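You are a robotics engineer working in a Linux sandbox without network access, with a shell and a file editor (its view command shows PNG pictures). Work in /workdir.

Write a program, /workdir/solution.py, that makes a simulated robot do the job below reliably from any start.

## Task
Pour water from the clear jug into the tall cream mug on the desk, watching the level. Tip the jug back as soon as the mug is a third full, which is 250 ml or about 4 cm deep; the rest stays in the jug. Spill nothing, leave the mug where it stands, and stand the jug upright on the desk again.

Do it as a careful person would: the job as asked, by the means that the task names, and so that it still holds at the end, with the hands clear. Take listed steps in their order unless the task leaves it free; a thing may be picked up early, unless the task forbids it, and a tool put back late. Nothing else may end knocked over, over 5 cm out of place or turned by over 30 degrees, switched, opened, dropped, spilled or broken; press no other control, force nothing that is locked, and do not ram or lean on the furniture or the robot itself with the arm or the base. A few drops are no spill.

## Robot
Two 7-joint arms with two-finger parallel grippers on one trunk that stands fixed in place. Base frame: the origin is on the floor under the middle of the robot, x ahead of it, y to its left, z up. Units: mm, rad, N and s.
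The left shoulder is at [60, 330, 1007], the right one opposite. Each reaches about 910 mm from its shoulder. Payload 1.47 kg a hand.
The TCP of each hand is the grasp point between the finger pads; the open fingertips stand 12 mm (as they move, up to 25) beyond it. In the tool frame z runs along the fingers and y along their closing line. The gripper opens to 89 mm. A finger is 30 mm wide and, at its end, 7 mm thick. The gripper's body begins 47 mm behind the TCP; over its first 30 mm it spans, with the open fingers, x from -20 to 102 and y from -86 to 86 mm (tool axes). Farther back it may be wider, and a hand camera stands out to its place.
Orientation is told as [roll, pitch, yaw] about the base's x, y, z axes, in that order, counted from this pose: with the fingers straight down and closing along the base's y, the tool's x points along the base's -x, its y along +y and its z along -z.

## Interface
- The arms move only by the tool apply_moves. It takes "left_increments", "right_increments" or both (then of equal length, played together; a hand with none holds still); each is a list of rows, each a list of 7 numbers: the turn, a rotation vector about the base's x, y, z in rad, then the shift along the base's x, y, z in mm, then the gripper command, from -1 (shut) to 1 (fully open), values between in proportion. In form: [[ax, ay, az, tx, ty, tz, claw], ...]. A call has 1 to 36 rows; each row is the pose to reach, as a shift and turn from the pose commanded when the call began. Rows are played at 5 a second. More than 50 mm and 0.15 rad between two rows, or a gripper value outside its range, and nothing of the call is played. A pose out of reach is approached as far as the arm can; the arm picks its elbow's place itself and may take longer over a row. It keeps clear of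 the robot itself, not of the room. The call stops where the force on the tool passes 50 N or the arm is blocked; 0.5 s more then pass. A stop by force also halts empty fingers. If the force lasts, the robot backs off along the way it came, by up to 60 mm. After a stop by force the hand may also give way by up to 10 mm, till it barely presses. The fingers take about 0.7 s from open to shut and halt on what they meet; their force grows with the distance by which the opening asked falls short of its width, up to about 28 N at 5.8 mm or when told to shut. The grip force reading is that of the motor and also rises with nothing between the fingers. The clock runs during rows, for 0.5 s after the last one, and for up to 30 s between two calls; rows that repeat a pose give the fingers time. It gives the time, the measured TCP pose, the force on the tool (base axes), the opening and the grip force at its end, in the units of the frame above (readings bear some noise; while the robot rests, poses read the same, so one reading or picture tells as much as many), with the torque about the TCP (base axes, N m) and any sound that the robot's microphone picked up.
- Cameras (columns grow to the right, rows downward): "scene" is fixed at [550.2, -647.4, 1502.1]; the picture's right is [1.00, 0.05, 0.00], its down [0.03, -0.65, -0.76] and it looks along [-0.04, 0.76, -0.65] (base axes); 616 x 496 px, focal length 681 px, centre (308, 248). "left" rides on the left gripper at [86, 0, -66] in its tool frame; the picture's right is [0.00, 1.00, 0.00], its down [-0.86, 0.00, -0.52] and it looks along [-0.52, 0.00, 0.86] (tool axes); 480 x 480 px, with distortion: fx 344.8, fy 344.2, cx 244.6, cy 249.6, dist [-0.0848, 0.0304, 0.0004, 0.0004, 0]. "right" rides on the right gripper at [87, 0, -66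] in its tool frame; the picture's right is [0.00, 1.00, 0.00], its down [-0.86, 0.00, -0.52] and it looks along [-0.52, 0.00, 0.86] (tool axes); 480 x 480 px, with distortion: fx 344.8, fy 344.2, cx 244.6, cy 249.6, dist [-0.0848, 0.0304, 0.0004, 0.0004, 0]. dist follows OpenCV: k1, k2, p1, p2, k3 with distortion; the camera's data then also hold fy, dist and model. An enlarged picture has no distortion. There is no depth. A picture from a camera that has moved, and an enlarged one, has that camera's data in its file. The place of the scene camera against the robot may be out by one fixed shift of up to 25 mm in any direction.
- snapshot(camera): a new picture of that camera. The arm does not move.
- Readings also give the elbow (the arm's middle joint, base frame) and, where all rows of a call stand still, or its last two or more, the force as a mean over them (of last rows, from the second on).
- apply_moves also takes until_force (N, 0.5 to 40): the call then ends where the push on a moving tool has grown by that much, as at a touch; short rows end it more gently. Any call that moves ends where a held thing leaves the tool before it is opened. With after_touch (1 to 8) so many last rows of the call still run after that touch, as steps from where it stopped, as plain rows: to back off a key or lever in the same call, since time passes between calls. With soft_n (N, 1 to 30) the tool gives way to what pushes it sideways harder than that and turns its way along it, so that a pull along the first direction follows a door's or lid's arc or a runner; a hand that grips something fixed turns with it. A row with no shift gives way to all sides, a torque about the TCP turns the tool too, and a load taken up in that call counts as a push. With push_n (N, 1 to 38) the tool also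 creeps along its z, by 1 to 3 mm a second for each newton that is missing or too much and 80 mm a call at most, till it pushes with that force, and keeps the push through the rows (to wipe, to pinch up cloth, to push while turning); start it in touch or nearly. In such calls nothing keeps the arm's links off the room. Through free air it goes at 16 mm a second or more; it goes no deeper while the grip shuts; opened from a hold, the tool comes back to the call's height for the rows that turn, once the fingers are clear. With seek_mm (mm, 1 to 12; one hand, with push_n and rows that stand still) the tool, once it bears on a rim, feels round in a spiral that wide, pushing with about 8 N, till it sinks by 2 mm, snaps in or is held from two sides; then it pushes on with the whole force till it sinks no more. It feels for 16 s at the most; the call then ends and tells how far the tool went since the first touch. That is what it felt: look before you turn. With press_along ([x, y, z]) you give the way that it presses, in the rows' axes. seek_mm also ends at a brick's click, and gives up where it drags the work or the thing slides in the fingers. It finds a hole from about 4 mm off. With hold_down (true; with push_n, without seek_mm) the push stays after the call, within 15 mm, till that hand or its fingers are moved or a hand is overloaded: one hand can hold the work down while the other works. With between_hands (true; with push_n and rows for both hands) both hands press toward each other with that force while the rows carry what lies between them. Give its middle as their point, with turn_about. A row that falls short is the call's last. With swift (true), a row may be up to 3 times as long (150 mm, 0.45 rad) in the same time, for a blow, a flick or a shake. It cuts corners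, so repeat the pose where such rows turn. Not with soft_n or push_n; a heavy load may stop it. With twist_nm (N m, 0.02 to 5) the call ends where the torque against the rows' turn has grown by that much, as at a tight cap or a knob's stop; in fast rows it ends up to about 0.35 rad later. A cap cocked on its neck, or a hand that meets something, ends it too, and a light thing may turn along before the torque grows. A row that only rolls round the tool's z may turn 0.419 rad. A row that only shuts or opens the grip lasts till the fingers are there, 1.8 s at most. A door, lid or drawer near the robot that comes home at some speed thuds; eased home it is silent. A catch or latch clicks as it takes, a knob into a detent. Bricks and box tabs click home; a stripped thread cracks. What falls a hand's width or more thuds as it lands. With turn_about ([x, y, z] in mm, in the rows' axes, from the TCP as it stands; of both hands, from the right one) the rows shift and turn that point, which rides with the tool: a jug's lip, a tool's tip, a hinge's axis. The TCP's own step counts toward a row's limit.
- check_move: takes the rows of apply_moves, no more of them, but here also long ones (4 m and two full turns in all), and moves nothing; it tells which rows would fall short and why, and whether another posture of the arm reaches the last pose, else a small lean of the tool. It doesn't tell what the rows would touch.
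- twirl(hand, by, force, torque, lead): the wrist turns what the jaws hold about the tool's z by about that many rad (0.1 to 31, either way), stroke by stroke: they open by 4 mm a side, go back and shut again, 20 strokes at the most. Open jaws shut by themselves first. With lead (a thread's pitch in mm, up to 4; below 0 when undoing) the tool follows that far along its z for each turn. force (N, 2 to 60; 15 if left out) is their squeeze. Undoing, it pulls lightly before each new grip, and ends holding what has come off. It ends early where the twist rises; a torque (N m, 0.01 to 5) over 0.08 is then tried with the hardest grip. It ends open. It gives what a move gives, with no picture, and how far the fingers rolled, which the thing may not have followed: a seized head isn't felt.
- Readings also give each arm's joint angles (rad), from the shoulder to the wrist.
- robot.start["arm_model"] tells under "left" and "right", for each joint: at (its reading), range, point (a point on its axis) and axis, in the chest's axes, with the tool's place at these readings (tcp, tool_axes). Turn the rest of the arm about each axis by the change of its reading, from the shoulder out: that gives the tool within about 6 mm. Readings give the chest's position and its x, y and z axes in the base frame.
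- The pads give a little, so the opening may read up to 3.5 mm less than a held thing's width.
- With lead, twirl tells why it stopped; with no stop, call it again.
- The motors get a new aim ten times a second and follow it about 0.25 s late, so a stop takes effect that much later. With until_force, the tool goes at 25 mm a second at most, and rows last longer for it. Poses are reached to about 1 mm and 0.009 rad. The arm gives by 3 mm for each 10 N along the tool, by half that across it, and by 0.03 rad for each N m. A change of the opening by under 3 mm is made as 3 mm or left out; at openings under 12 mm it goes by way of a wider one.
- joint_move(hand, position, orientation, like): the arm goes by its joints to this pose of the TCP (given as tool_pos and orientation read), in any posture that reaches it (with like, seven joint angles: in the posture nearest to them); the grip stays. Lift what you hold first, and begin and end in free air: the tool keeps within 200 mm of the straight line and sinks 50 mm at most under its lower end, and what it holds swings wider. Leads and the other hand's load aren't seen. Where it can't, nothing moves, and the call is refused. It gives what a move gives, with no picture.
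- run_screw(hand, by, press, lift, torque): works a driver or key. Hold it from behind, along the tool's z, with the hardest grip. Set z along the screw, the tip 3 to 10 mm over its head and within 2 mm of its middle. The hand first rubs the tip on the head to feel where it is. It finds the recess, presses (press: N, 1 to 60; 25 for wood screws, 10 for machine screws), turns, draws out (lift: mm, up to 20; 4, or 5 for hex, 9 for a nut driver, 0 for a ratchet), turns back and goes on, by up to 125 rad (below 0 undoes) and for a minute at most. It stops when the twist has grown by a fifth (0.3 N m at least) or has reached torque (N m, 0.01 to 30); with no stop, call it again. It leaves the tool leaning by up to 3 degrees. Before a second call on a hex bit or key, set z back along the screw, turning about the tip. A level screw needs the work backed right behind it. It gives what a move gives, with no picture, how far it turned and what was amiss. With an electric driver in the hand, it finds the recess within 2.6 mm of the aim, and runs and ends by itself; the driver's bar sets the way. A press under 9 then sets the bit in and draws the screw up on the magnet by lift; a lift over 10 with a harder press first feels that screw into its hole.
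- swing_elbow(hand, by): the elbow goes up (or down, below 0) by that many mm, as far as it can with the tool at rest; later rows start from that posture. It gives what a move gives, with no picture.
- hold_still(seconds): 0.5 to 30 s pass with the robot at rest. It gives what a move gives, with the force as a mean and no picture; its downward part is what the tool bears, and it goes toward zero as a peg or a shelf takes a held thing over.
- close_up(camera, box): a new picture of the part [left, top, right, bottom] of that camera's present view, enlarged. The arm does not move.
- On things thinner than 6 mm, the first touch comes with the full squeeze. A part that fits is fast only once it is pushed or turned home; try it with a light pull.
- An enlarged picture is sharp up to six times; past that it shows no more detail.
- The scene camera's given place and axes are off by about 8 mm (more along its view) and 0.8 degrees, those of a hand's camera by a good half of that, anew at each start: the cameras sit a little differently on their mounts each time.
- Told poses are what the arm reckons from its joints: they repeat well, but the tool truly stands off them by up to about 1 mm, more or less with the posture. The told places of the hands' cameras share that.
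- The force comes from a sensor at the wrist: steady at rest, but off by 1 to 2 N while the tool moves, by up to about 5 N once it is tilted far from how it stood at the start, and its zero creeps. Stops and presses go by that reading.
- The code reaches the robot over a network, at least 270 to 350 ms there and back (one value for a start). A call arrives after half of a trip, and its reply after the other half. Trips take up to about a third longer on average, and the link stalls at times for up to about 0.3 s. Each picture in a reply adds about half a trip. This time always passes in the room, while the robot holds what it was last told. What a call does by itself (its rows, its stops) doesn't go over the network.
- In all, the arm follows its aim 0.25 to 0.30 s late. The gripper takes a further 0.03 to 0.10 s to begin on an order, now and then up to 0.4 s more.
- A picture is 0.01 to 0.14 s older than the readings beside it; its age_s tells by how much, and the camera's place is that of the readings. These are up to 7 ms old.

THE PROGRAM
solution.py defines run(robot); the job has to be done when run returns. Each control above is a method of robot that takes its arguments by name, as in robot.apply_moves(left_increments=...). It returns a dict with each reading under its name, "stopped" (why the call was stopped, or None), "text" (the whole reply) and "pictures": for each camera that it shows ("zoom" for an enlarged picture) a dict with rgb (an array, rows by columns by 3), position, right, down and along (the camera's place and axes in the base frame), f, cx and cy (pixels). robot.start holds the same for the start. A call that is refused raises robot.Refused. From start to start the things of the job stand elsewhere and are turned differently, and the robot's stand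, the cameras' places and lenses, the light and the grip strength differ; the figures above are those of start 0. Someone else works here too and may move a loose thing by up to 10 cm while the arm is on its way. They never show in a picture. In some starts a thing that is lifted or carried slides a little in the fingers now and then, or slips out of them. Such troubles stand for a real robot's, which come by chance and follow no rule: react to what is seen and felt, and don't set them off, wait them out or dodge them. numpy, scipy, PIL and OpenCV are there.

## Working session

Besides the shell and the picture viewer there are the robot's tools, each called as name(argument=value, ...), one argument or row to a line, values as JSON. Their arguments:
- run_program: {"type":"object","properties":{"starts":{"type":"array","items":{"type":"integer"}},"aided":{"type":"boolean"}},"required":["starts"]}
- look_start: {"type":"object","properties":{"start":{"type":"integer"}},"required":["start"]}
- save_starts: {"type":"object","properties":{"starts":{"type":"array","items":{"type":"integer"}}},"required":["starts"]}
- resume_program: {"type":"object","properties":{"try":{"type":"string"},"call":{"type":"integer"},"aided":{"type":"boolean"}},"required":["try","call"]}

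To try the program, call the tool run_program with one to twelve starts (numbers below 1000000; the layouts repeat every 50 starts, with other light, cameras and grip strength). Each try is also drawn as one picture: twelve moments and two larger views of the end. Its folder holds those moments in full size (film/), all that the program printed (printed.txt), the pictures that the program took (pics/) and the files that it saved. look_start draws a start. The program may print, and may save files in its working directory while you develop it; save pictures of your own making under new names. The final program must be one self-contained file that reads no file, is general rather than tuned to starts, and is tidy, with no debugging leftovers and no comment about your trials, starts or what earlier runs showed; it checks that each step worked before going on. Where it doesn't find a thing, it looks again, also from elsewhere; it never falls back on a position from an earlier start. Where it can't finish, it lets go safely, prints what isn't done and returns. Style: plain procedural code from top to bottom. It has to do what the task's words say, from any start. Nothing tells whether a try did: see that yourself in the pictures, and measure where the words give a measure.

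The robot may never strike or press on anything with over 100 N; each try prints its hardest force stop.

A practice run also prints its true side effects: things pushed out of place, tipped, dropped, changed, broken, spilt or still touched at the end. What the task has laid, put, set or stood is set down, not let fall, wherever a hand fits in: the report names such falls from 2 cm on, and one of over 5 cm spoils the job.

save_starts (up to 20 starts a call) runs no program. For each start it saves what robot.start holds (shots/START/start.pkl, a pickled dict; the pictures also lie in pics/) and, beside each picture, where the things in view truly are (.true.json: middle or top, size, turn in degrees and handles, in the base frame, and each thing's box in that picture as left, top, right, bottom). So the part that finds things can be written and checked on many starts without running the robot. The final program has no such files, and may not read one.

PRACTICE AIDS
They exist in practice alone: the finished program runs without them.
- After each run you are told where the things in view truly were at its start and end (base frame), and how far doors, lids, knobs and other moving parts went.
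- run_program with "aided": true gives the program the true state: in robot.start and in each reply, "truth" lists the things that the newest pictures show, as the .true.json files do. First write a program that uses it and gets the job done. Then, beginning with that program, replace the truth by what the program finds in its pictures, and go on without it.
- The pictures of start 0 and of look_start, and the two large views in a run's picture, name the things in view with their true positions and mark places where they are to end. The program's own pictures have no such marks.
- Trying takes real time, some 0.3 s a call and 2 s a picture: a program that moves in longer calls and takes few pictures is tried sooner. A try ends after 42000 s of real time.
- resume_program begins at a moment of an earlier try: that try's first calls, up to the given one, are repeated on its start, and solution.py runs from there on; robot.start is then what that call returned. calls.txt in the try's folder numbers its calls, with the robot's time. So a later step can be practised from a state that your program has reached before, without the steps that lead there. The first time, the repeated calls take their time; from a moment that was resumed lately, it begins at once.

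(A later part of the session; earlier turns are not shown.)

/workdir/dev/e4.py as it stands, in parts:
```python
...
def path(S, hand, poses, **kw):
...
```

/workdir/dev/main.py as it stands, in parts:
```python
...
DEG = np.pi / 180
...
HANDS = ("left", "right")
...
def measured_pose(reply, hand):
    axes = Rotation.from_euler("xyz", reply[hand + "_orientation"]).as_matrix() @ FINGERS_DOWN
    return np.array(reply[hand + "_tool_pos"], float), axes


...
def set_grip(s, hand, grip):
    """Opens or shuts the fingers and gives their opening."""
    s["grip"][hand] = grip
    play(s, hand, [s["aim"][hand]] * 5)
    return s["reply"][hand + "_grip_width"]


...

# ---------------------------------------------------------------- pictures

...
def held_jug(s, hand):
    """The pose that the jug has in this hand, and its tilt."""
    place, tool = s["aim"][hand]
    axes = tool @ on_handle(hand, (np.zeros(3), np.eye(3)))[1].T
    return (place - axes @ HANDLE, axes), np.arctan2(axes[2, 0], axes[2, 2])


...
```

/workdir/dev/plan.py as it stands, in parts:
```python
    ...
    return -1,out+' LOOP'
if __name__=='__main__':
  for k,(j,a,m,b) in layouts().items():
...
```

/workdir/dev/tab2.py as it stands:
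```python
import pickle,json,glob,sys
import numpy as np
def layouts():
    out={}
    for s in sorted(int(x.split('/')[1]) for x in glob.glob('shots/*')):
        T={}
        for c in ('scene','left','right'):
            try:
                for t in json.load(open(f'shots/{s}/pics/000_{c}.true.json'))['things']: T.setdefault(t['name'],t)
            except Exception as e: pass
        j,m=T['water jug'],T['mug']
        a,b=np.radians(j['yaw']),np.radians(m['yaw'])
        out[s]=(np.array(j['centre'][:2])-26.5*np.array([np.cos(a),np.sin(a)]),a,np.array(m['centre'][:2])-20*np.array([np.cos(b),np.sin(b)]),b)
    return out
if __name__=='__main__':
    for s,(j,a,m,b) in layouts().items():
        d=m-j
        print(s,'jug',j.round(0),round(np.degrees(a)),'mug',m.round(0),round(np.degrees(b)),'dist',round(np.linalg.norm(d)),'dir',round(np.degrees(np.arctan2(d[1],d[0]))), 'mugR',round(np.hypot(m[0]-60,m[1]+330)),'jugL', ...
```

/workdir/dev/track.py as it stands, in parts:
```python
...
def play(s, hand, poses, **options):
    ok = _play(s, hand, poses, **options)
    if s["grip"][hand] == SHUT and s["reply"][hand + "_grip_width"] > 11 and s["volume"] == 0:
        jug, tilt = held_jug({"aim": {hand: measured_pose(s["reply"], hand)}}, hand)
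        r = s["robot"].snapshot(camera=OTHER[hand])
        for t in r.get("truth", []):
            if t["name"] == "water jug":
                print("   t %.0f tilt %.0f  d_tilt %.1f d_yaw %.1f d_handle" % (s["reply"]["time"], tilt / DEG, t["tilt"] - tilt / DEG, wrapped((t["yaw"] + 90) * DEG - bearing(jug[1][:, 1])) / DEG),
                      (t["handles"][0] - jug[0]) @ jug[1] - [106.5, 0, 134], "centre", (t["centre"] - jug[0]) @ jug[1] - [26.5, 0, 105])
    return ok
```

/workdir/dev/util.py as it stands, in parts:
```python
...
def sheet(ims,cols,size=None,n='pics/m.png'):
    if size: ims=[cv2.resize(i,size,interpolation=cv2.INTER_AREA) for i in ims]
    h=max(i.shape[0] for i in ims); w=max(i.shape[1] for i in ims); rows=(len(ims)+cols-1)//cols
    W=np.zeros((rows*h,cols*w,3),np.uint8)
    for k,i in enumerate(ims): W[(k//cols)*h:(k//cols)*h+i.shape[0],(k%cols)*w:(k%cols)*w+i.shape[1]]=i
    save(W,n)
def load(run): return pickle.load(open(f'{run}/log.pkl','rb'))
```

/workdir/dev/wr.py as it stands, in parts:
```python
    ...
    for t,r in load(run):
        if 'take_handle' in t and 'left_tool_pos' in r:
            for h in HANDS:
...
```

View /workdir/start0/pics/000_scene.png

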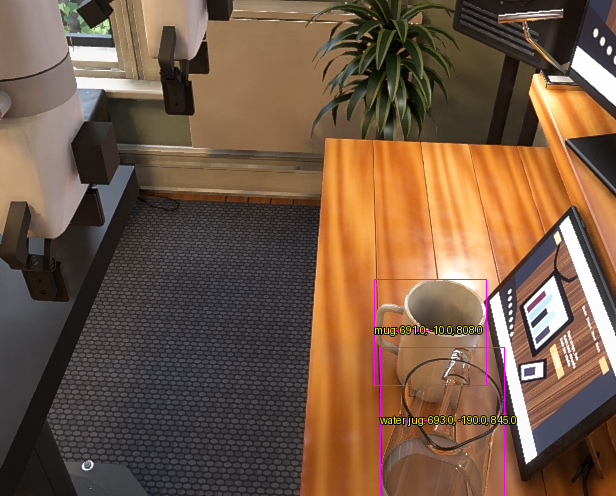

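```bash
cd /workdir && ls runs/015_start9 runs/015_start9/film; for r in 015_start9 015_start21 015_start13 015_start25; do echo == $r; cat runs/$r/printed.txt | cut -c1-200 | head -40; done; python3 dev/plan.py
```

```text
runs/015_start9:
calls.txt
film
film.png
log.pkl
pics
printed.txt
solution.py

runs/015_start9/film:
00_0s.png
01_23s.png
02_42s.png
03_60s.png
04_78s.png
05_96s.png
06_109s.png
07_131s.png
08_161s.png
09_193s.png
10_226s.png
11_265s.png
== 015_start9
40 survey   jug err [ 0.7 -2.3] -0.7 mug err [ 0.7 -2. ] corner [528. 550.]
   ! shift_jug 44 stopped in row 5 (right hand): the force on the tool changed by as much as was asked; the  []
116 shift_jug   jug err [ 3.3 13.8] -111.7 mug err [ 0.7 -2. ] by right to [ 608. -105.] 42
127 look_again   jug err [1.9 1.5] 0.2 mug err [ 0.4 -2. ]
   t 151 tilt -1  d_tilt 0.5 d_yaw -1.2 d_handle [ 1.3 -0.6  0. ] centre [ 1.3  0.6 -0.7]
154 take_handle True  jug err [ 1.2 -0.9] 1.2 mug err [ 0.4 -2. ] left
   t 162 tilt 49  d_tilt 1.9 d_yaw -1.9 d_handle [ 2.  -0.7 -1.9] centre [ 2.   0.8 -4.4]
   t 165 tilt 48  d_tilt 1.9 d_yaw -1.9 d_handle [ 1.4 -0.5 -0.7] centre [ 2.3  0.3 -3.4]
   t 170 tilt 48  d_tilt 1.7 d_yaw 1.8 d_handle [ 1.3 -1.4 -1.2] centre [ 1.8 -2.5 -3.3]
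   t 179 tilt 48  d_tilt -3.2 d_yaw 5.1 d_handle [-0.1 -1.6 -8.9] centre [-2.2 -4.4 -3.7]
   t 188 tilt 54  d_tilt -3.0 d_yaw 5.0 d_handle [ 0.3 -1.5 -8.1] centre [-2.3 -4.9 -3.2]
floor 6.0 slid [113.8  14.2  -7.2]
   ! start 90 stopped in row 19 (left hand): the force on the tool passed its limit at 61 N (the reading []
   t 193 tilt 51  d_tilt -11.9 d_yaw -7.9 d_handle [ -0.7   1.  -15.7] centre [-5.4  5.8  1.8]
Putting the jug back, since the left hand did not get through (stopped in row 19 (left hand): the force on the tool passed its limit at 61 N (the readings are from after the stop); the commanded pose 
   t 215 tilt 48  d_tilt 5.4 d_yaw -3.7 d_handle [  2.5   1.7 -11.1] centre [  5.    6.8 -18.8]
   t 218 tilt 40  d_tilt 5.6 d_yaw -3.6 d_handle [  2.5   1.3 -10.7] centre [  5.8   7.  -18.7]
   t 222 tilt 33  d_tilt 5.6 d_yaw -2.5 d_handle [  1.9   0.8 -11.5] centre [  5.3   7.1 -18.1]
   t 226 tilt 26  d_tilt 5.5 d_yaw -2.9 d_handle [  2.6   1.9 -11.3] centre [  5.3   7.2 -17.5]
   t 230 tilt 19  d_tilt -2.7 d_yaw -1.4 d_handle [ 0.5  1.4 -9.6] centre [-1.2  4.4 -4.6]
   t 234 tilt 11  d_tilt -1.7 d_yaw -0.6 d_handle [ 0.3  0.9 -9.4] centre [-1.2  3.6 -5.7]
   t 237 tilt 8  d_tilt -1.1 d_yaw -0.5 d_handle [ 0.4  0.4 -8.7] centre [-0.8  3.  -5.5]
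   t 240 tilt 6  d_tilt -1.6 d_yaw -0.2 d_handle [ 0.6  0.8 -9.7] centre [-1.2  3.4 -5.9]
   t 244 tilt 3  d_tilt -0.8 d_yaw -0.4 d_handle [ 0.3  0.5 -8.7] centre [-1.4  3.5 -5.7]
   t 247 tilt 0  d_tilt 2.6 d_yaw -1.6 d_handle [ 0.1  1.3 -9.2] centre [-1.1  3.7 -5.6]
256 put_back   jug err [ 6.5 -9.7] 6.2 mug err [-35.5  95.4]
   ! start 128 stopped in row 9 (left hand): the arm was blocked (hand on the other arm); the commanded p []
Beginning anew, since the left hand did not get through (stopped in row 9 (left hand): the arm was blocked (hand on the other arm); the commanded pose is now the measured one).
   ! start 130 stopped in row 7 (left hand): the arm was blocked (hand on the other arm); the commanded p []
Not done, since the left hand did not get through (stopped in row 7 (left hand): the arm was blocked (hand on the other arm); the commanded pose is now the measured one). The mug holds about 0 of 250 
== 015_start21
38 survey   jug err [ 1.3 -2.3] 0.3 mug err [-0.4 -0.2] corner [490. 594.]
73 shift_jug   jug err [13.   6.4] 1.3 mug err [-0.4 -0.2] by right to [ 570. -161.] 36
84 look_again   jug err [ 1.  -2.6] -0.3 mug err [-0.4 -0. ]
   ! shift_jug 59 stopped in row 2 (right hand): the force on the tool changed by as much as was asked; the  []
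143 shift_jug   jug err [8.1 9.9] -29.3 mug err [-0.4 -0. ] by right to [ 570. -186.] 35
153 look_again   jug err [ 2.1 -1.2] 0.3 mug err [-0.2 -0.3]
186 shift_jug   jug err [9.7 5.5] 3.3 mug err [-0.2 -0.3] by right to [ 570. -186.] 35
197 look_again   jug err [ 2.5 -1.6] 0.3 mug err [-0.3 -0.1]
   ! shift_jug 118 stopped in row 3 (right hand): the force on the tool changed by as much as was asked; the  []
257 shift_jug   jug err [-2.8 13.4] -31.7 mug err [-0.3 -0.1] by right to [ 570. -211.] 33
267 look_again   jug err [1.9 0.5] 0.5 mug err [-0.3 -0.4]
333 shift_jug   jug err [ 8.5 -8. ] -16.5 mug err [-0.3 -0.4] by right to [ 570. -211.] 33
344 look_again   jug err [ 1.8 -0. ] -0.1 mug err [-0.5 -0.1]
   t 368 tilt -1  d_tilt 0.8 d_yaw -1.1 d_handle [ 1.   1.2 -0.4] centre [ 0.6  2.4 -1.5]
371 take_handle True  jug err [ 2.  -0.4] 0.9 mug err [-0.5 -0.1] left
   t 379 tilt 48  d_tilt 1.2 d_yaw -0.0 d_handle [ 1.2  0.8 -1.2] centre [ 1.4  1.5 -3.4]
   t 382 tilt 48  d_tilt 1.2 d_yaw 0.2 d_handle [ 1.6  1.3 -1.4] centre [ 1.8  1.7 -3.5]
   t 386 tilt 48  d_tilt -1.8 d_yaw 1.1 d_handle [ 0.7  0.6 -5.5] centre [-0.4  0.2 -3.1]
   t 398 tilt 48  d_tilt -3.9 d_yaw 5.1 d_handle [ 0.6 -2.5 -9.3] centre [-2.5 -6.6 -3.2]
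   ! start 204 None ['right hand out of reach, approached as far as the arm can: row 12 (row 12: the arm would meet the other arm; short by 7.0 mm and 0.017 rad)']
Putting the jug back, since the right hand did not get through (out of reach).
   t 405 tilt 48  d_tilt -3.9 d_yaw 5.1 d_handle [ 0.7 -2.6 -9.1] centre [-1.8 -6.1 -3.6]
   t 410 tilt 48  d_tilt -3.9 d_yaw 5.1 d_handle [ 0.7 -2.5 -9. ] centre [-1.9 -6.  -3.6]
   t 423 tilt 48  d_tilt -3.8 d_yaw 12.2 d_handle [ -0.4 -20.3 -12.4] centre [ -1.7 -27.   -8.5]
   t 428 tilt 40  d_tilt -2.9 d_yaw 10.3 d_handle [ -0.4 -20.6 -12. ] centre [ -2.  -27.9  -7.4]
   t 434 tilt 40  d_tilt -2.8 d_yaw 10.2 d_handle [ -0.4 -20.1 -12.5] centre [ -2.6 -26.3  -7.6]
   t 437 tilt 33  d_tilt -2.6 d_yaw 10.2 d_handle [ -0.8 -19.6 -12.2] centre [ -2.2 -26.5  -8.4]
   t 440 tilt 26  d_tilt -1.6 d_yaw 9.7 d_handle [ -0.3 -19.8 -12.3] centre [ -1.6 -27.4  -7.7]
   t 444 tilt 18  d_tilt -1.5 d_yaw 8.8 d_handle [ -1.  -20.2 -12.3] centre [ -1.6 -27.9  -8. ]
   t 448 tilt 12  d_tilt 0.4 d_yaw 9.1 d_handle [ -0.1 -20.3 -11.6] centre [ -2.1 -27.5  -7.6]
   t 451 tilt 4  d_tilt 4.6 d_yaw 8.9 d_handle [  0.4 -19.8 -12.4] centre [ -2.  -27.   -8.2]
   t 454 tilt 2  d_tilt 7.0 d_yaw 8.1 d_handle [ -0.1 -20.2 -11.9] centre [ -2.1 -27.   -8.1]
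462 put_back   jug err [-1.5 10.4] -1.1 mug err [-0.5 -0.1]
480 look_again   jug err [1.3 0.7] -0.3 mug err [-0.7 -0.1]
   t 503 tilt -1  d_tilt 0.7 d_yaw -0.5 d_handle [ 0.8  1.2 -1.1] centre [ 1.2  2.1 -2. ]
507 take_handle True  jug err [ 1.6 -0.7] 0.7 mug err [-0.7 -0.1] left
   t 514 tilt 49  d_tilt -3.0 d_yaw -0.9 d_handle [  0.5   1.4 -10. ] centre [-1.7  1.3 -5.3]
   t 516 tilt 48  d_tilt -6.2 d_yaw 0.3 d_handle [  0.2   1.2 -10.9] centre [-2.8  0.3 -1.7]
   t 522 tilt 48  d_tilt -4.2 d_yaw 0.4 d_handle [-0.1  0.4 -7.5] centre [-2.4 -0.8 -1.9]
   t 534 tilt 48  d_tilt -4.3 d_yaw 1.1 d_handle [-0.1 -3.2 -9.5] centre [-1.8 -4.4 -3.1]
== 015_start13
40 survey   jug err [-0.5 -0.9] -0.6 mug err [ 1.9 -1.1] corner [536. 604.]
119 shift_jug   jug err [8.7 3.4] -46.6 mug err [ 1.9 -1.1] by right to [616. -26.] -53
130 look_again   jug err [ 1.6 -0.3] -0.1 mug err [ 2.1 -1. ]
   ! shift_jug 80 stopped in row 5 (right hand): the force on the tool changed by as much as was asked; the  []
194 shift_jug   jug err [9.  3.9] -31.1 mug err [ 2.1 -1. ] by right to [616. -26.] 47
206 look_again   jug err [1.9 0.5] 1.0 mug err [ 2.1 -1.1]
   ! shift_jug 116 stopped in row 3 (right hand): the force on the tool changed by as much as was asked; the  []
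269 shift_jug   jug err [3.2 9.7] -32.0 mug err [ 2.1 -1.1] by right to [616. -26.] 47
281 look_again   jug err [2.8 2.2] 0.5 mug err [ 2.2 -0.9]
315 shift_jug   jug err [11.4 -3.5] -2.5 mug err [ 2.2 -0.9] by right to [616. -26.] 47
326 look_again   jug err [2.3 2.2] 0.2 mug err [ 2.3 -0.9]
392 shift_jug   jug err [14.7 -0.3] -31.8 mug err [ 2.3 -0.9] by right to [616. -26.] 47
404 look_again   jug err [2.4 2.7] -0.6 mug err [ 2. -1.]
   t 427 tilt -1  d_tilt 0.6 d_yaw 0.1 d_handle [ 1.4  0.5 -1.5] centre [ 1.   0.4 -2.3]
431 take_handle True  jug err [1.8 0.4] 0.4 mug err [ 2. -1.] left
   t 438 tilt 49  d_tilt 0.4 d_yaw -0.2 d_handle [ 0.7 -0.2 -2.8] centre [ 1.4 -0.4 -3.3]
   t 442 tilt 48  d_tilt 1.2 d_yaw 0.8 d_handle [ 1.2  1.2 -2.3] centre [ 0.5  0.1 -3.4]
   t 447 tilt 48  d_tilt 1.1 d_yaw 0.8 d_handle [ 0.6  0.2 -2.3] centre [ 1.1 -0.3 -3.1]
   t 457 tilt 48  d_tilt -4.0 d_yaw 8.8 d_handle [-0.1 -2.7 -9.1] centre [-2.6 -8.9 -3.5]
   t 464 tilt 54  d_tilt -3.8 d_yaw 9.4 d_handle [-1.4 -3.3 -8.9] centre [-2.8 -9.  -4. ]
floor 11.25 slid [ 24.1 -11.3  15.8]
   t 468 tilt 54  d_tilt -4.0 d_yaw 9.4 d_handle [-0.1 -2.9 -9.3] centre [-2.  -9.5 -3.6]
load 1303 level (True, 0.0) reach True
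471 pour   jug tilt 50 mug err [3.2 1.7]
531 put_back   jug err [12.7 -2.7] -2.6 mug err [3.2 1.7]
548 look_again   jug err [2.2 2.9] -0.3 mug err [ 1.7 -1.1]
Done: the mug holds about 250 ml and the jug stands on the desk.
== 015_start25
38 survey   jug err [-1.1  0.4] 0.3 mug err [-2.  -0.4] corner [584. 610.]
112 shift_jug   jug err [ 3.6 -7.2] 33.3 mug err [-2.  -0.4] by right lean to [ 714. -170.] 63
122 look_again   jug err [0.2 0.2] -0.3 mug err [-2.2 -0.5]
   t 147 tilt -1  d_tilt 0.8 d_yaw 0.3 d_handle [ 0.8 -0.4 -0.6] centre [ 1.2 -1.  -1.7]
150 take_handle True  jug err [-0.8  0.2] -0.3 mug err [-2.2 -0.5] left
   t 157 tilt 49  d_tilt -2.0 d_yaw 0.4 d_handle [-0.1  0.  -6.5] centre [-0.7 -0.7 -3.7]
   t 161 tilt 48  d_tilt -2.0 d_yaw 0.4 d_handle [ 0.1 -0.1 -6.8] centre [-1.5 -1.1 -3.7]
   t 166 tilt 48  d_tilt -1.8 d_yaw 0.4 d_handle [ 0.1  0.6 -6.4] centre [-1.6  0.2 -1.9]
   t 177 tilt 48  d_tilt -3.8 d_yaw 3.8 d_handle [-0.9 -5.9 -9.6] centre [-2.7 -8.2 -3.4]
   t 185 tilt 54  d_tilt -3.8 d_yaw 3.6 d_handle [-0.9 -5.1 -9.8] centre [-2.6 -7.  -2.9]
floor 3.5 slid [ -2.8 -22.9  -9. ]
   t 188 tilt 54  d_tilt -3.8 d_yaw 3.6 d_handle [-0.3 -6.5 -9.6] centre [-2.8 -8.4 -3.4]
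load 1351 level (True, 0.0) reach True
191 pour   jug tilt 49 mug err [-3.7 -2.7]
249 put_back   jug err [4.4 9.5] 2.7 mug err [-3.7 -2.7]
266 look_again   jug err [-0.1  1. ] 0.1 mug err [-2.1 -0.4]
Done: the mug holds about 250 ml and the jug stands on the desk.
0 [535, 595] [ 686. -215.] 74 [710. -14.]  | r -> [ 665. -260.] -53 POUR right inward -20 room 38 stretch 464 1.2s
1 [585, 595] [ 716. -135.] -67 [814. 270.]  | r -> [ 690. -110.] 45 lean POUR left inward -15 room 30 stretch 499 0.3s
2 [485, 595] [ 629. -253.] 83 [556. 104.]  | r -> [ 565. -310.] 48 POUR left inward 0 room 140 stretch 343 0.3s
3 [535, 595] [ 698. -244.] 110 [694. 109.]  | r -> [ 640. -235.] 56 POUR left inward 0 room 70 stretch 459 0.5s
4 [535, 595] [ 698. -212.] 163 [632.  76.]  | r -> [ 640. -210.] 312 POUR right inward -5 room 31 stretch 470 1.4s
5 [535, 645] [ 594. -109.] -77 [620. 336.]  | r -> [ 615. -110.] 42 POUR left inward 0 room 137 stretch 356 0.1s
6 [585, 545] [671. -69.] 92 [793. 216.]  | r -> [665. -60.] 67 POUR left inward -15 room 38 stretch 485 0.1s
7 [585, 545] [ 679. -303.] 83 [720. 161.]  | r -> [ 665. -210.] 58 POUR left inward 0 room 63 stretch 468 0.6s
8 [535, 645] [ 617. -128.] -67 [673. 278.]  | r -> [ 615. -135.] 40 POUR left inward 0 room 75 stretch 406 0.1s
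9 [535, 545] [ 619. -104.] -71 [854. 223.]  | r -> [ 615. -110.] 42 POUR left inward -50 room 10 stretch 575 0.1s
10 [535, 595] [601.  72.] 96 [753. 295.]  | l -> [615.  15.] 50 POUR left inward -15 room 32 stretch 437 0.1s
11 [535, 645] [652. -30.] -21 [720. 343.]  | r -> [640. -35.] 48 lean POUR left inward 0 room 39 stretch 448 0.1s
12 [585, 595] [ 682. -209.] 175 [700.  58.]  | r -> [ 690. -210.] 311 POUR right inward -10 room 40 stretch 498 1.2s
13 [535, 595] [633. -13.] -97 [807. 316.]  | r -> [615. -10.] -52 | r -> [615. -10.] 49 POUR left inward -40 room 36 stretch 501 0.7s
14 [535, 595] [604. -58.] 109 [683. 272.]  | r -> [615. -60.] 65 POUR left inward 0 room 60 stretch 416 0.4s
15 [535, 645] [627. -83.] 46 [583. 278.]  | r -> [615. -85.] 63 POUR left inward 0 room 154 stretch 326 0.1s
16 [535, 645] [ 637. -202.] -78 [647.   9.]  | r -> [ 640. -235.] -51 POUR right inward -5 room 41 stretch 447 1.1s
17 [485, 595] [644. -85.] -102 [683. 239.]  | r -> [ 615. -110.] 62 POUR left inward -10 room 39 stretch 385 0.2s
18 [535, 595] [ 689. -301.] -6 [741. 282.]  | r -> [ 640. -235.] 56 POUR left inward -10 room 34 stretch 435 0.1s
19 [535, 545] [ 695. -299.] -138 [700. 242.]  | r -> [ 640. -235.] -304 POUR left inward 0 room 37 stretch 435 0.2s
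20 [585, 545] [ 705. -160.] 46 [700. 265.]  | r -> [ 715. -160.] 63 POUR left inward 0 room 88 stretch 432 0.5s
21 [485, 595] [ 539. -168.] -42 [794. 331.]  | r -> [ 565. -160.] 36 POUR left inward -55 room 28 stretch 523 0.1s
22 [485, 595] [ 543. -107.] 10 [585.  72.]  | r -> [ 565. -310.] 48 POUR left inward 0 room 96 stretch 379 0.2s
23 [535, 645] [601.  -8.] -52 [762. 289.]  | l -> [615. -10.] 49 POUR left inward -15 room 44 stretch 446 0.1s
24 [535, 645] [ 625. -194.] 131 [578. 256.]  | r -> [ 615. -185.] 57 POUR left inward 0 room 158 stretch 324 0.1s
25 [585, 595] [ 745. -174.] 97 [858. 267.]  | r -> [ 715. -160.] 63 lean POUR left inward -30 room 32 stretch 542 0.1s
26 [485, 595] [ 647. -264.] 90 [634. -11.]  | r -> [ 640. -285.] -56 POUR right inward -15 room 34 stretch 399 1.1s
27 [535, 645] [703.  14.] -94 [768. 380.]  | l -> [615.  15.] -49 lean | l -> [615.  15.] 50 POUR left inward -20 room 36 stretch 450 0.6s
28 [535, 595] [605. -68.] -103 [682. 170.]  | r -> [ 615. -160.] 59 POUR left inward 0 room 81 stretch 431 0.2s
29 [535, 595] [ 624. -242.] -51 [626. 310.]  POUR right inward -10 room 32 stretch 601 0.1s
```

View /workdir/runs/013_start6/film.png

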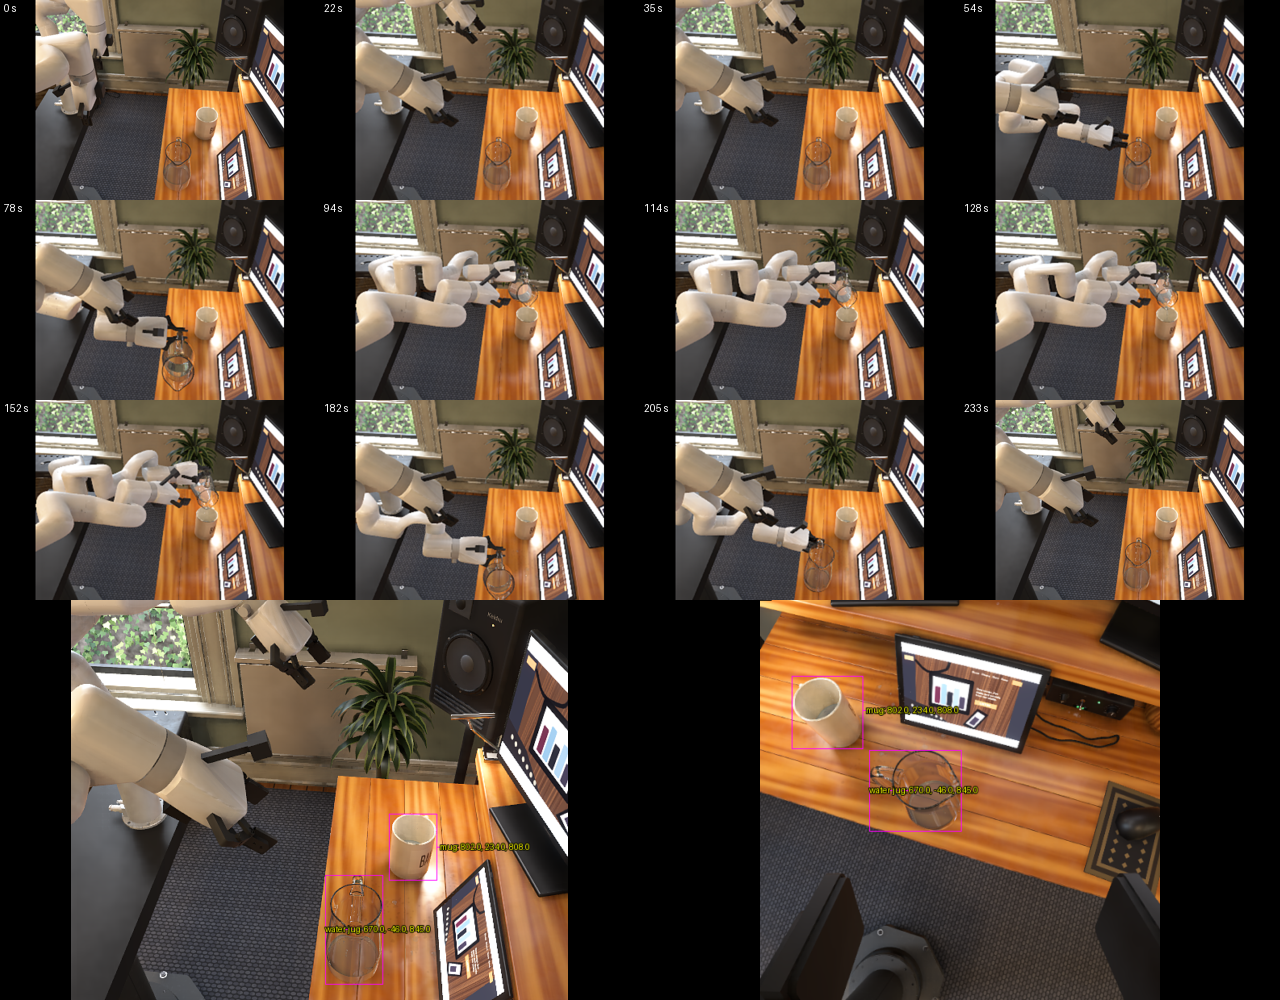

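```bash
cd /workdir && cat runs/013_start6/printed.txt | cut -c1-160; cat runs/017_start21/printed.txt | cut -c1-200; cat runs/016_start13/printed.txt | cut -c1-200 | head -40
```

```text
35 survey   jug err [-0.8  1.8] -0.5 mug err [2.8 2.4] edge 586 cam [ 5.9  1.  -3.9] [-6.9 -1.9 11.3]
plan left None
64 take_handle True  jug err [-0.8  0.8] -0.5 mug err [-0.4 -1.1]
78 lift_jug   jug tilt 52 mug err [-0.4 -1.1]
floor 4.75 slid [-1.9 -3.9 -3.6] load 1335.3720693170233
pour 56.0 t 101.2 load 1315 seen None vol 0 flow 0.0 M [0.13, 0.09, 0.01]
pour 58.0 t 104.5 load 1335 seen None vol -20 flow 0.0 M [0.09, 0.06, 0.04]
pour 60.0 t 107.7 load 1325 seen None vol -10 flow 0.0 M [0.04, 0.06, 0.03]
pour 62.0 t 111.1 load 1315 seen None vol 0 flow 0.0 M [-0.01, 0.07, 0.0]
pour 64.0 t 114.3 load 1325 seen None vol -10 flow 0.0 M [-0.05, 0.03, -0.01]
pour 66.0 t 117.5 load 1346 seen None vol -31 flow 0.0 M [-0.08, 0.01, 0.0]
pour 68.0 t 121.5 load 1335 seen None vol -20 flow 0.0 M [-0.12, 0.02, 0.03]
pour 70.0 t 124.7 load 1356 seen None vol -41 flow 0.0 M [-0.15, -0.03, 0.02]
pour 72.0 t 128.0 load 1315 seen None vol 0 flow 0.0 M [-0.2, 0.0, -0.01]
pour 74.0 t 131.2 load 1295 seen None vol 20 flow 0.0 M [-0.21, -0.01, 0.03]
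pour 76.0 t 134.5 load 1254 seen 130 vol 95 flow 30.0 M [-0.24, -0.04, 0.0]
pour 77.2 t 138.6 load 1182 seen 203 vol 185 flow 35.7 M [-0.26, -0.03, 0.01]
pour 78.0 t 141.8 load 1142 seen 196 vol 211 flow 10.4 M [-0.28, 0.01, 0.01]
pour 78.5 t 145.0 load 1121 seen 213 vol 222 flow 4.5 M [-0.28, -0.01, -0.02]
pour 78.9 t 148.2 load 1111 seen 219 vol 226 flow 1.5 M [-0.28, -0.02, 0.03]
pour 79.2 t 151.6 load 1121 seen 239 vol 227 flow 0.7 M [-0.27, -0.06, 0.01]
pour 81.2 t 154.7 load 1081 seen 258 vol 263 flow 14.2 M [-0.3, -0.01, 0.0]
after load 1060 seen 269.2282072273381
164 pour   jug tilt 55 mug err [0.3 0.2]
171 fill_mug   jug tilt 49 mug err [0.3 0.2]
   ! stand_jug stopped in row 19 (left hand): the force on the tool changed by as much as was asked; the commanded pose now lies on the row's line, as far along
down 40 high 1.4 load 7.4 of 10.8 [0.57, 0.07, 0.06]
down 33 high 0.3 load -0.7 of 10.8 [0.34, 0.07, 0.04]
down 26 high 2.1 load 0.6 of 10.8 [0.46, 0.1, 0.09]
down 19 high 3.4 load 6.0 of 10.8 [0.54, 0.12, 0.07]
down 12 high 2.8 load 3.0 of 10.8 [0.32, 0.04, -0.01]
down 5 high 3.2 load 1.8 of 10.8 [0.19, 0.04, -0.07]
down 2 high 3.2 load 0.1 of 10.8 [0.26, -0.17, -0.01]
down -0 high 3.2 load -4.8 of 10.8 [0.27, -0.08, -0.05]
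211 stand_jug   jug tilt 4 mug err [0.3 0.2]
223 let_go_of_handle   jug err [-0.3  4.9] 0.5 mug err [0.3 0.2]
227 look_again   jug err [-1.   1.1] 0.2 mug err [0.3 0.2]
233 look_again   jug err [-1.   1.1] 0.2 mug err [3.  2.4]
volume 269.2282072273381 285.8472323648281
10 down 70 True 0.9 wrist [ 37.2 140.9 126.8] axis6 [-0.6 -0.6 -0.6] axis5 [-0.6 -0.2  0.8] q5,6 [2.951, 1.248]
-10 down 10 True 1.9 wrist [ 5.7 65.8 63.4] axis6 [ 0.4  0.8 -0.5] axis5 [-0.2  0.6  0.8] q5,6 [-0.119, -1.143]
   ! start 36 stopped in row 3 (left hand): the arm was blocked (hand on something outside); the command []
-30 down 25 False 0.7 wrist [ 1.7 49.3 51.9] axis6 [0.  0.9 0.5] axis5 [-0.9 -0.2  0.4] q5,6 [1.143, -0.483]
30 down 70 True 1.3 wrist [102.6 239.6 137.1] axis6 [-0.8 -0.4 -0.4] axis5 [-0.5  0.2  0.8] q5,6 [2.023, 1.07]
0 down 70 True 1.2 wrist [ 42.6 100.8 142.3] axis6 [-0.6 -0.8 -0.1] axis5 [-0.5  0.3  0.8] q5,6 [2.913, 1.005]
45 down 70 True 1.0 wrist [126.5 318.4 130.3] axis6 [-0.8 -0.3 -0.6] axis5 [-0.6  0.1  0.8] q5,6 [1.759, 1.264]
10 down 70 True 0.9 wrist [ 39.6 250.1 141.6] axis6 [-0.6 -0.8 -0.2] axis5 [-0.4  0.   0.9] q5,6 [2.665, 1.201]
wait
   t 471 tilt 48  d_tilt 1.1 d_yaw 0.9 d_handle [ 0.8  0.1 -2.4] centre [ 1.3 -0.5 -3.3]
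slow
   t 480 tilt 48  d_tilt -1.2 d_yaw 1.2 d_handle [ 1.1  0.8 -5.2] centre [-0.4 -0.4 -3.5]
   t 489 tilt 48  d_tilt -4.1 d_yaw 7.9 d_handle [ 0.  -3.2 -9. ] centre [-2.5 -7.5 -3.3]
   t 498 tilt 48  d_tilt -4.2 d_yaw 8.0 d_handle [-0.4 -2.9 -8.8] centre [-2.6 -7.9 -3.4]
slow
   t 508 tilt 48  d_tilt -4.2 d_yaw 8.4 d_handle [-0.1 -3.  -9.9] centre [-1.5 -9.1 -3.9]
   t 516 tilt 48  d_tilt -3.9 d_yaw 8.1 d_handle [-0.5 -2.4 -8.8] centre [-2.2 -8.7 -4.1]
   t 525 tilt 48  d_tilt -4.0 d_yaw 10.0 d_handle [ -0.5  -4.  -10. ] centre [ -1.2 -10.9  -4.9]
medium
   t 533 tilt 48  d_tilt -3.1 d_yaw 10.5 d_handle [ -0.6  -7.7 -10. ] centre [ -2.5 -14.1  -5. ]
   t 540 tilt 48  d_tilt -3.2 d_yaw 11.8 d_handle [ -2.  -11.8 -10.5] centre [ -3.2 -16.9  -6.2]
medium
   t 549 tilt 48  d_tilt -3.2 d_yaw 12.2 d_handle [ -0.8 -12.  -10.4] centre [ -2.8 -17.8  -5.2]
   t 557 tilt 48  d_tilt -2.9 d_yaw 11.7 d_handle [ -0.8 -11.8 -11.3] centre [ -2.3 -18.5  -6.9]
fast
   t 566 tilt 48  d_tilt -3.1 d_yaw 12.3 d_handle [  0.2 -12.4 -10.7] centre [ -1.9 -18.2  -5.5]
fast
   t 575 tilt 48  d_tilt -3.1 d_yaw 11.9 d_handle [ -0.5 -14.4 -10.5] centre [ -2.  -19.7  -5.9]
```

```bash
cd /workdir && cat > dev/sl.py <<'E'
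import sys; sys.path.insert(0,'dev')
from main import *
from util import load,sheet
import glob
def cases(runs):
    out=[]
    for run in runs:
        L=load(run); last=None; hand=None
        for t,r in L:
            if 'left_tool_pos' in r and 'left_grip_width' in r and 'right_grip_width' in r: last=r
            if 'zoom' in r.get('pictures',{}) and last:
                for h in HANDS:
                    if 11<last[h+'_grip_width']<22:
                        pose=measured_pose(last,h); jug,tilt=held_jug({'aim':{h:pose}},h)
                        tr=[x for x in r.get('truth',[]) if x['name']=='water jug']
                        if tilt>50*DEG and 'pour' not in t: out.append((run[5:],t,h,pose,r['pictures']['zoom'],tr[0] if tr else None))
    return out
if __name__=='__main__':
    C=cases(sorted(glob.glob('runs/01[345]_*')))
    ims=[]
    for run,t,h,pose,pic,tr in C:
        im=pic['rgb'].copy(); cv2.putText(im,run+t[:3],(5,20),0,0.7,(255,255,0),2); ims.append(im); print(run,t,tr)
    sheet(ims,4,(400,400))
E
python3 dev/sl.py | cut -c1-330
```

```text
Traceback (most recent call last):
  File "/workdir/dev/sl.py", line 23, in <module>
    sheet(ims,4,(400,400))
    ~~~~~^^^^^^^^^^^^^^^^^
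  File "/workdir/dev/util.py", line 25, in sheet
    h=max(i.shape[0] for i in ims); w=max(i.shape[1] for i in ims); rows=(len(ims)+cols-1)//cols
ValueError: max() iterable argument is empty
```

View /workdir/pics/m.png

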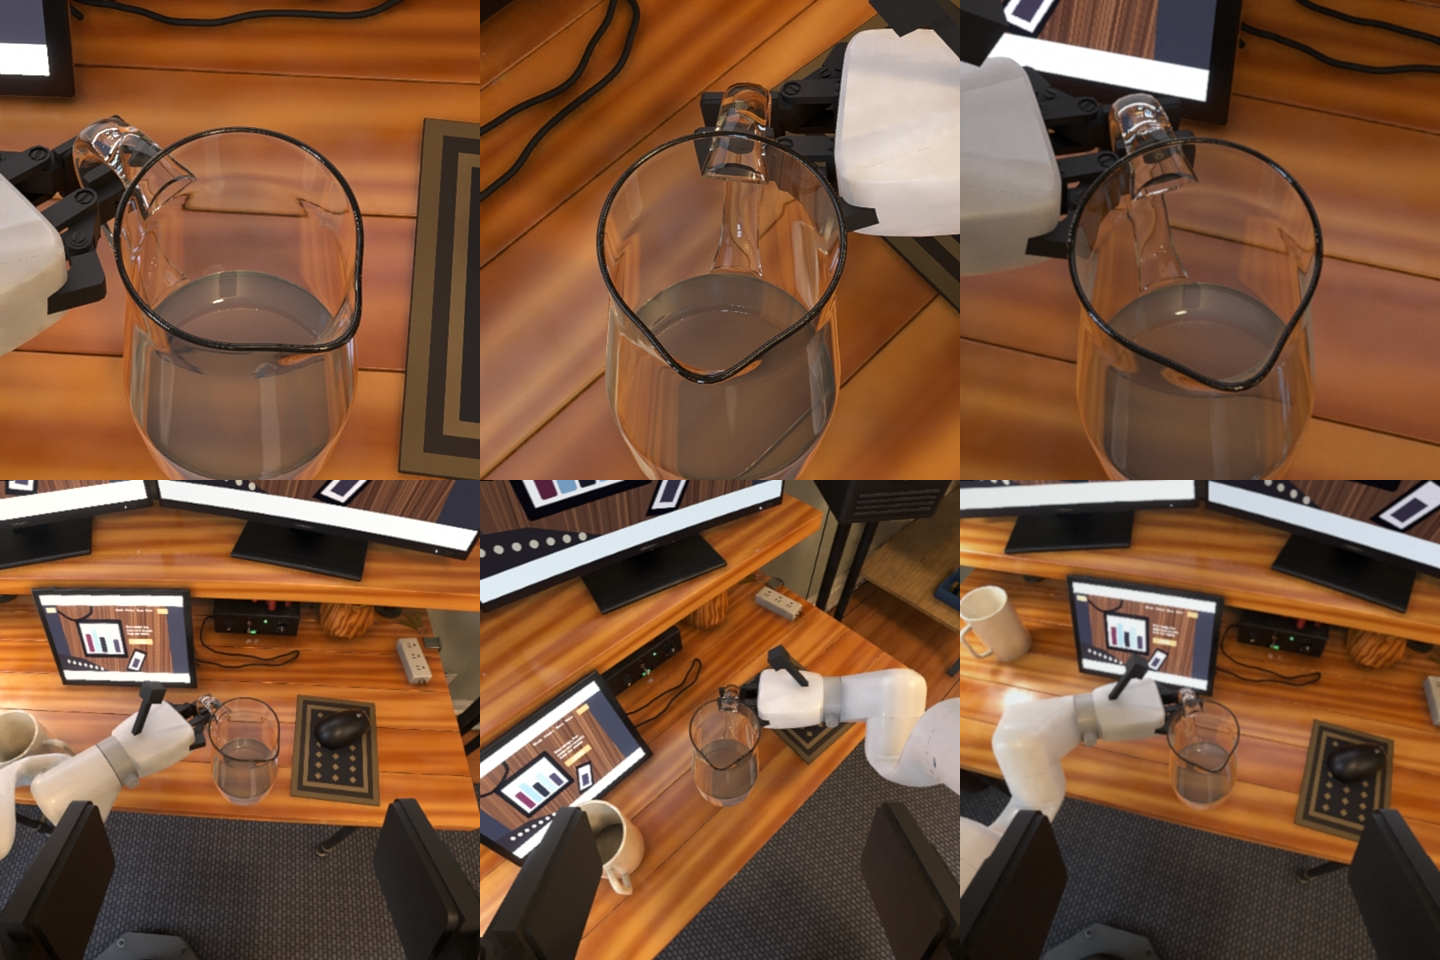

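```bash
cd /workdir && grep -n -A6 "^def on_handle" runs/015_start9/solution.py; grep -n "^HANDLE" runs/01[345]*/solution.py | head -3; sed -i 's/tilt>50\*DEG and/tilt>40*DEG and pose[0][2]<1070 and/' dev/sl.py && python3 dev/sl.py | cut -c1-330
```

```text
571:def on_handle(hand, jug, slid=np.zeros(3)):
572-    """The hand's pose on the handle of a jug in this pose."""
573-    forward = -SIDE[hand] * Y
574-    grip = turn(Y, 8 * DEG) @ turn(X, SIDE[hand] * 10 * DEG) @ np.column_stack([Z, np.cross(forward, Z), forward])
575-    return jug[0] + jug[1] @ (HANDLE - slid), jug[1] @ grip
576-
577-
runs/013_start6/solution.py:49:HANDLE = np.array([105.5, 0.0, 128.0])
runs/014_start0/solution.py:51:HANDLE = np.array([105.5, 0.0, 128.0])
runs/014_start1/solution.py:51:HANDLE = np.array([105.5, 0.0, 128.0])
013_start6 037_fill_mug {'name': 'water jug', 'centre': [767.0, 365.0, 923.0], 'size': [175.0, 119.0, 210.0], 'yaw': 102.0, 'tilt': 55, 'foot_top_z': [791.0, 1054.0], 'handles': [[763.0, 386.0, 1005.0]]}
014_start0 126_start {'name': 'water jug', 'centre': [727.0, -171.0, 938.0], 'size': [175.0, 119.0, 210.0], 'yaw': -82.0, 'tilt': 57, 'foot_top_z': [806.0, 1069.0], 'handles': [[731.0, -191.0, 1021.0]]}
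014_start19 085_start {'name': 'water jug', 'centre': [722.0, 389.0, 941.0], 'size': [175.0, 119.0, 210.0], 'yaw': 84.0, 'tilt': 57, 'foot_top_z': [810.0, 1073.0], 'handles': [[723.0, 410.0, 1024.0]]}
014_start2 085_start {'name': 'water jug', 'centre': [620.0, 245.0, 942.0], 'size': [175.0, 119.0, 210.0], 'yaw': 65.0, 'tilt': 55, 'foot_top_z': [809.0, 1074.0], 'handles': [[630.0, 265.0, 1024.0]]}
014_start25 099_start {'name': 'water jug', 'centre': [806.0, 410.0, 938.0], 'size': [175.0, 119.0, 210.0], 'yaw': 115.0, 'tilt': 50, 'foot_top_z': [803.0, 1073.0], 'handles': [[794.0, 438.0, 1018.0]]}
014_start9 084_start {'name': 'water jug', 'centre': [781.0, 357.0, 937.0], 'size': [175.0, 119.0, 210.0], 'yaw': 130.0, 'tilt': 50, 'foot_top_z': [802.0, 1072.0], 'handles': [[761.0, 379.0, 1017.0]]}
015_start13 221_start {'name': 'water jug', 'centre': [720.0, 444.0, 937.0], 'size': [175.0, 119.0, 210.0], 'yaw': 138.0, 'tilt': 50, 'foot_top_z': [801.0, 1072.0], 'handles': [[697.0, 463.0, 1017.0]]}
015_start21 402_start {'name': 'water jug', 'centre': [665.0, 419.0, 939.0], 'size': [175.0, 119.0, 210.0], 'yaw': 146.0, 'tilt': 53, 'foot_top_z': [806.0, 1072.0], 'handles': [[643.0, 434.0, 1020.0]]}
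015_start25 093_start {'name': 'water jug', 'centre': [807.0, 411.0, 938.0], 'size': [175.0, 119.0, 210.0], 'yaw': 114.0, 'tilt': 50, 'foot_top_z': [802.0, 1073.0], 'handles': [[795.0, 439.0, 1017.0]]}
015_start9 088_start {'name': 'water jug', 'centre': [777.0, 354.0, 937.0], 'size': [175.0, 119.0, 210.0], 'yaw': 127.0, 'tilt': 51, 'foot_top_z': [802.0, 1073.0], 'handles': [[759.0, 377.0, 1018.0]]}
```

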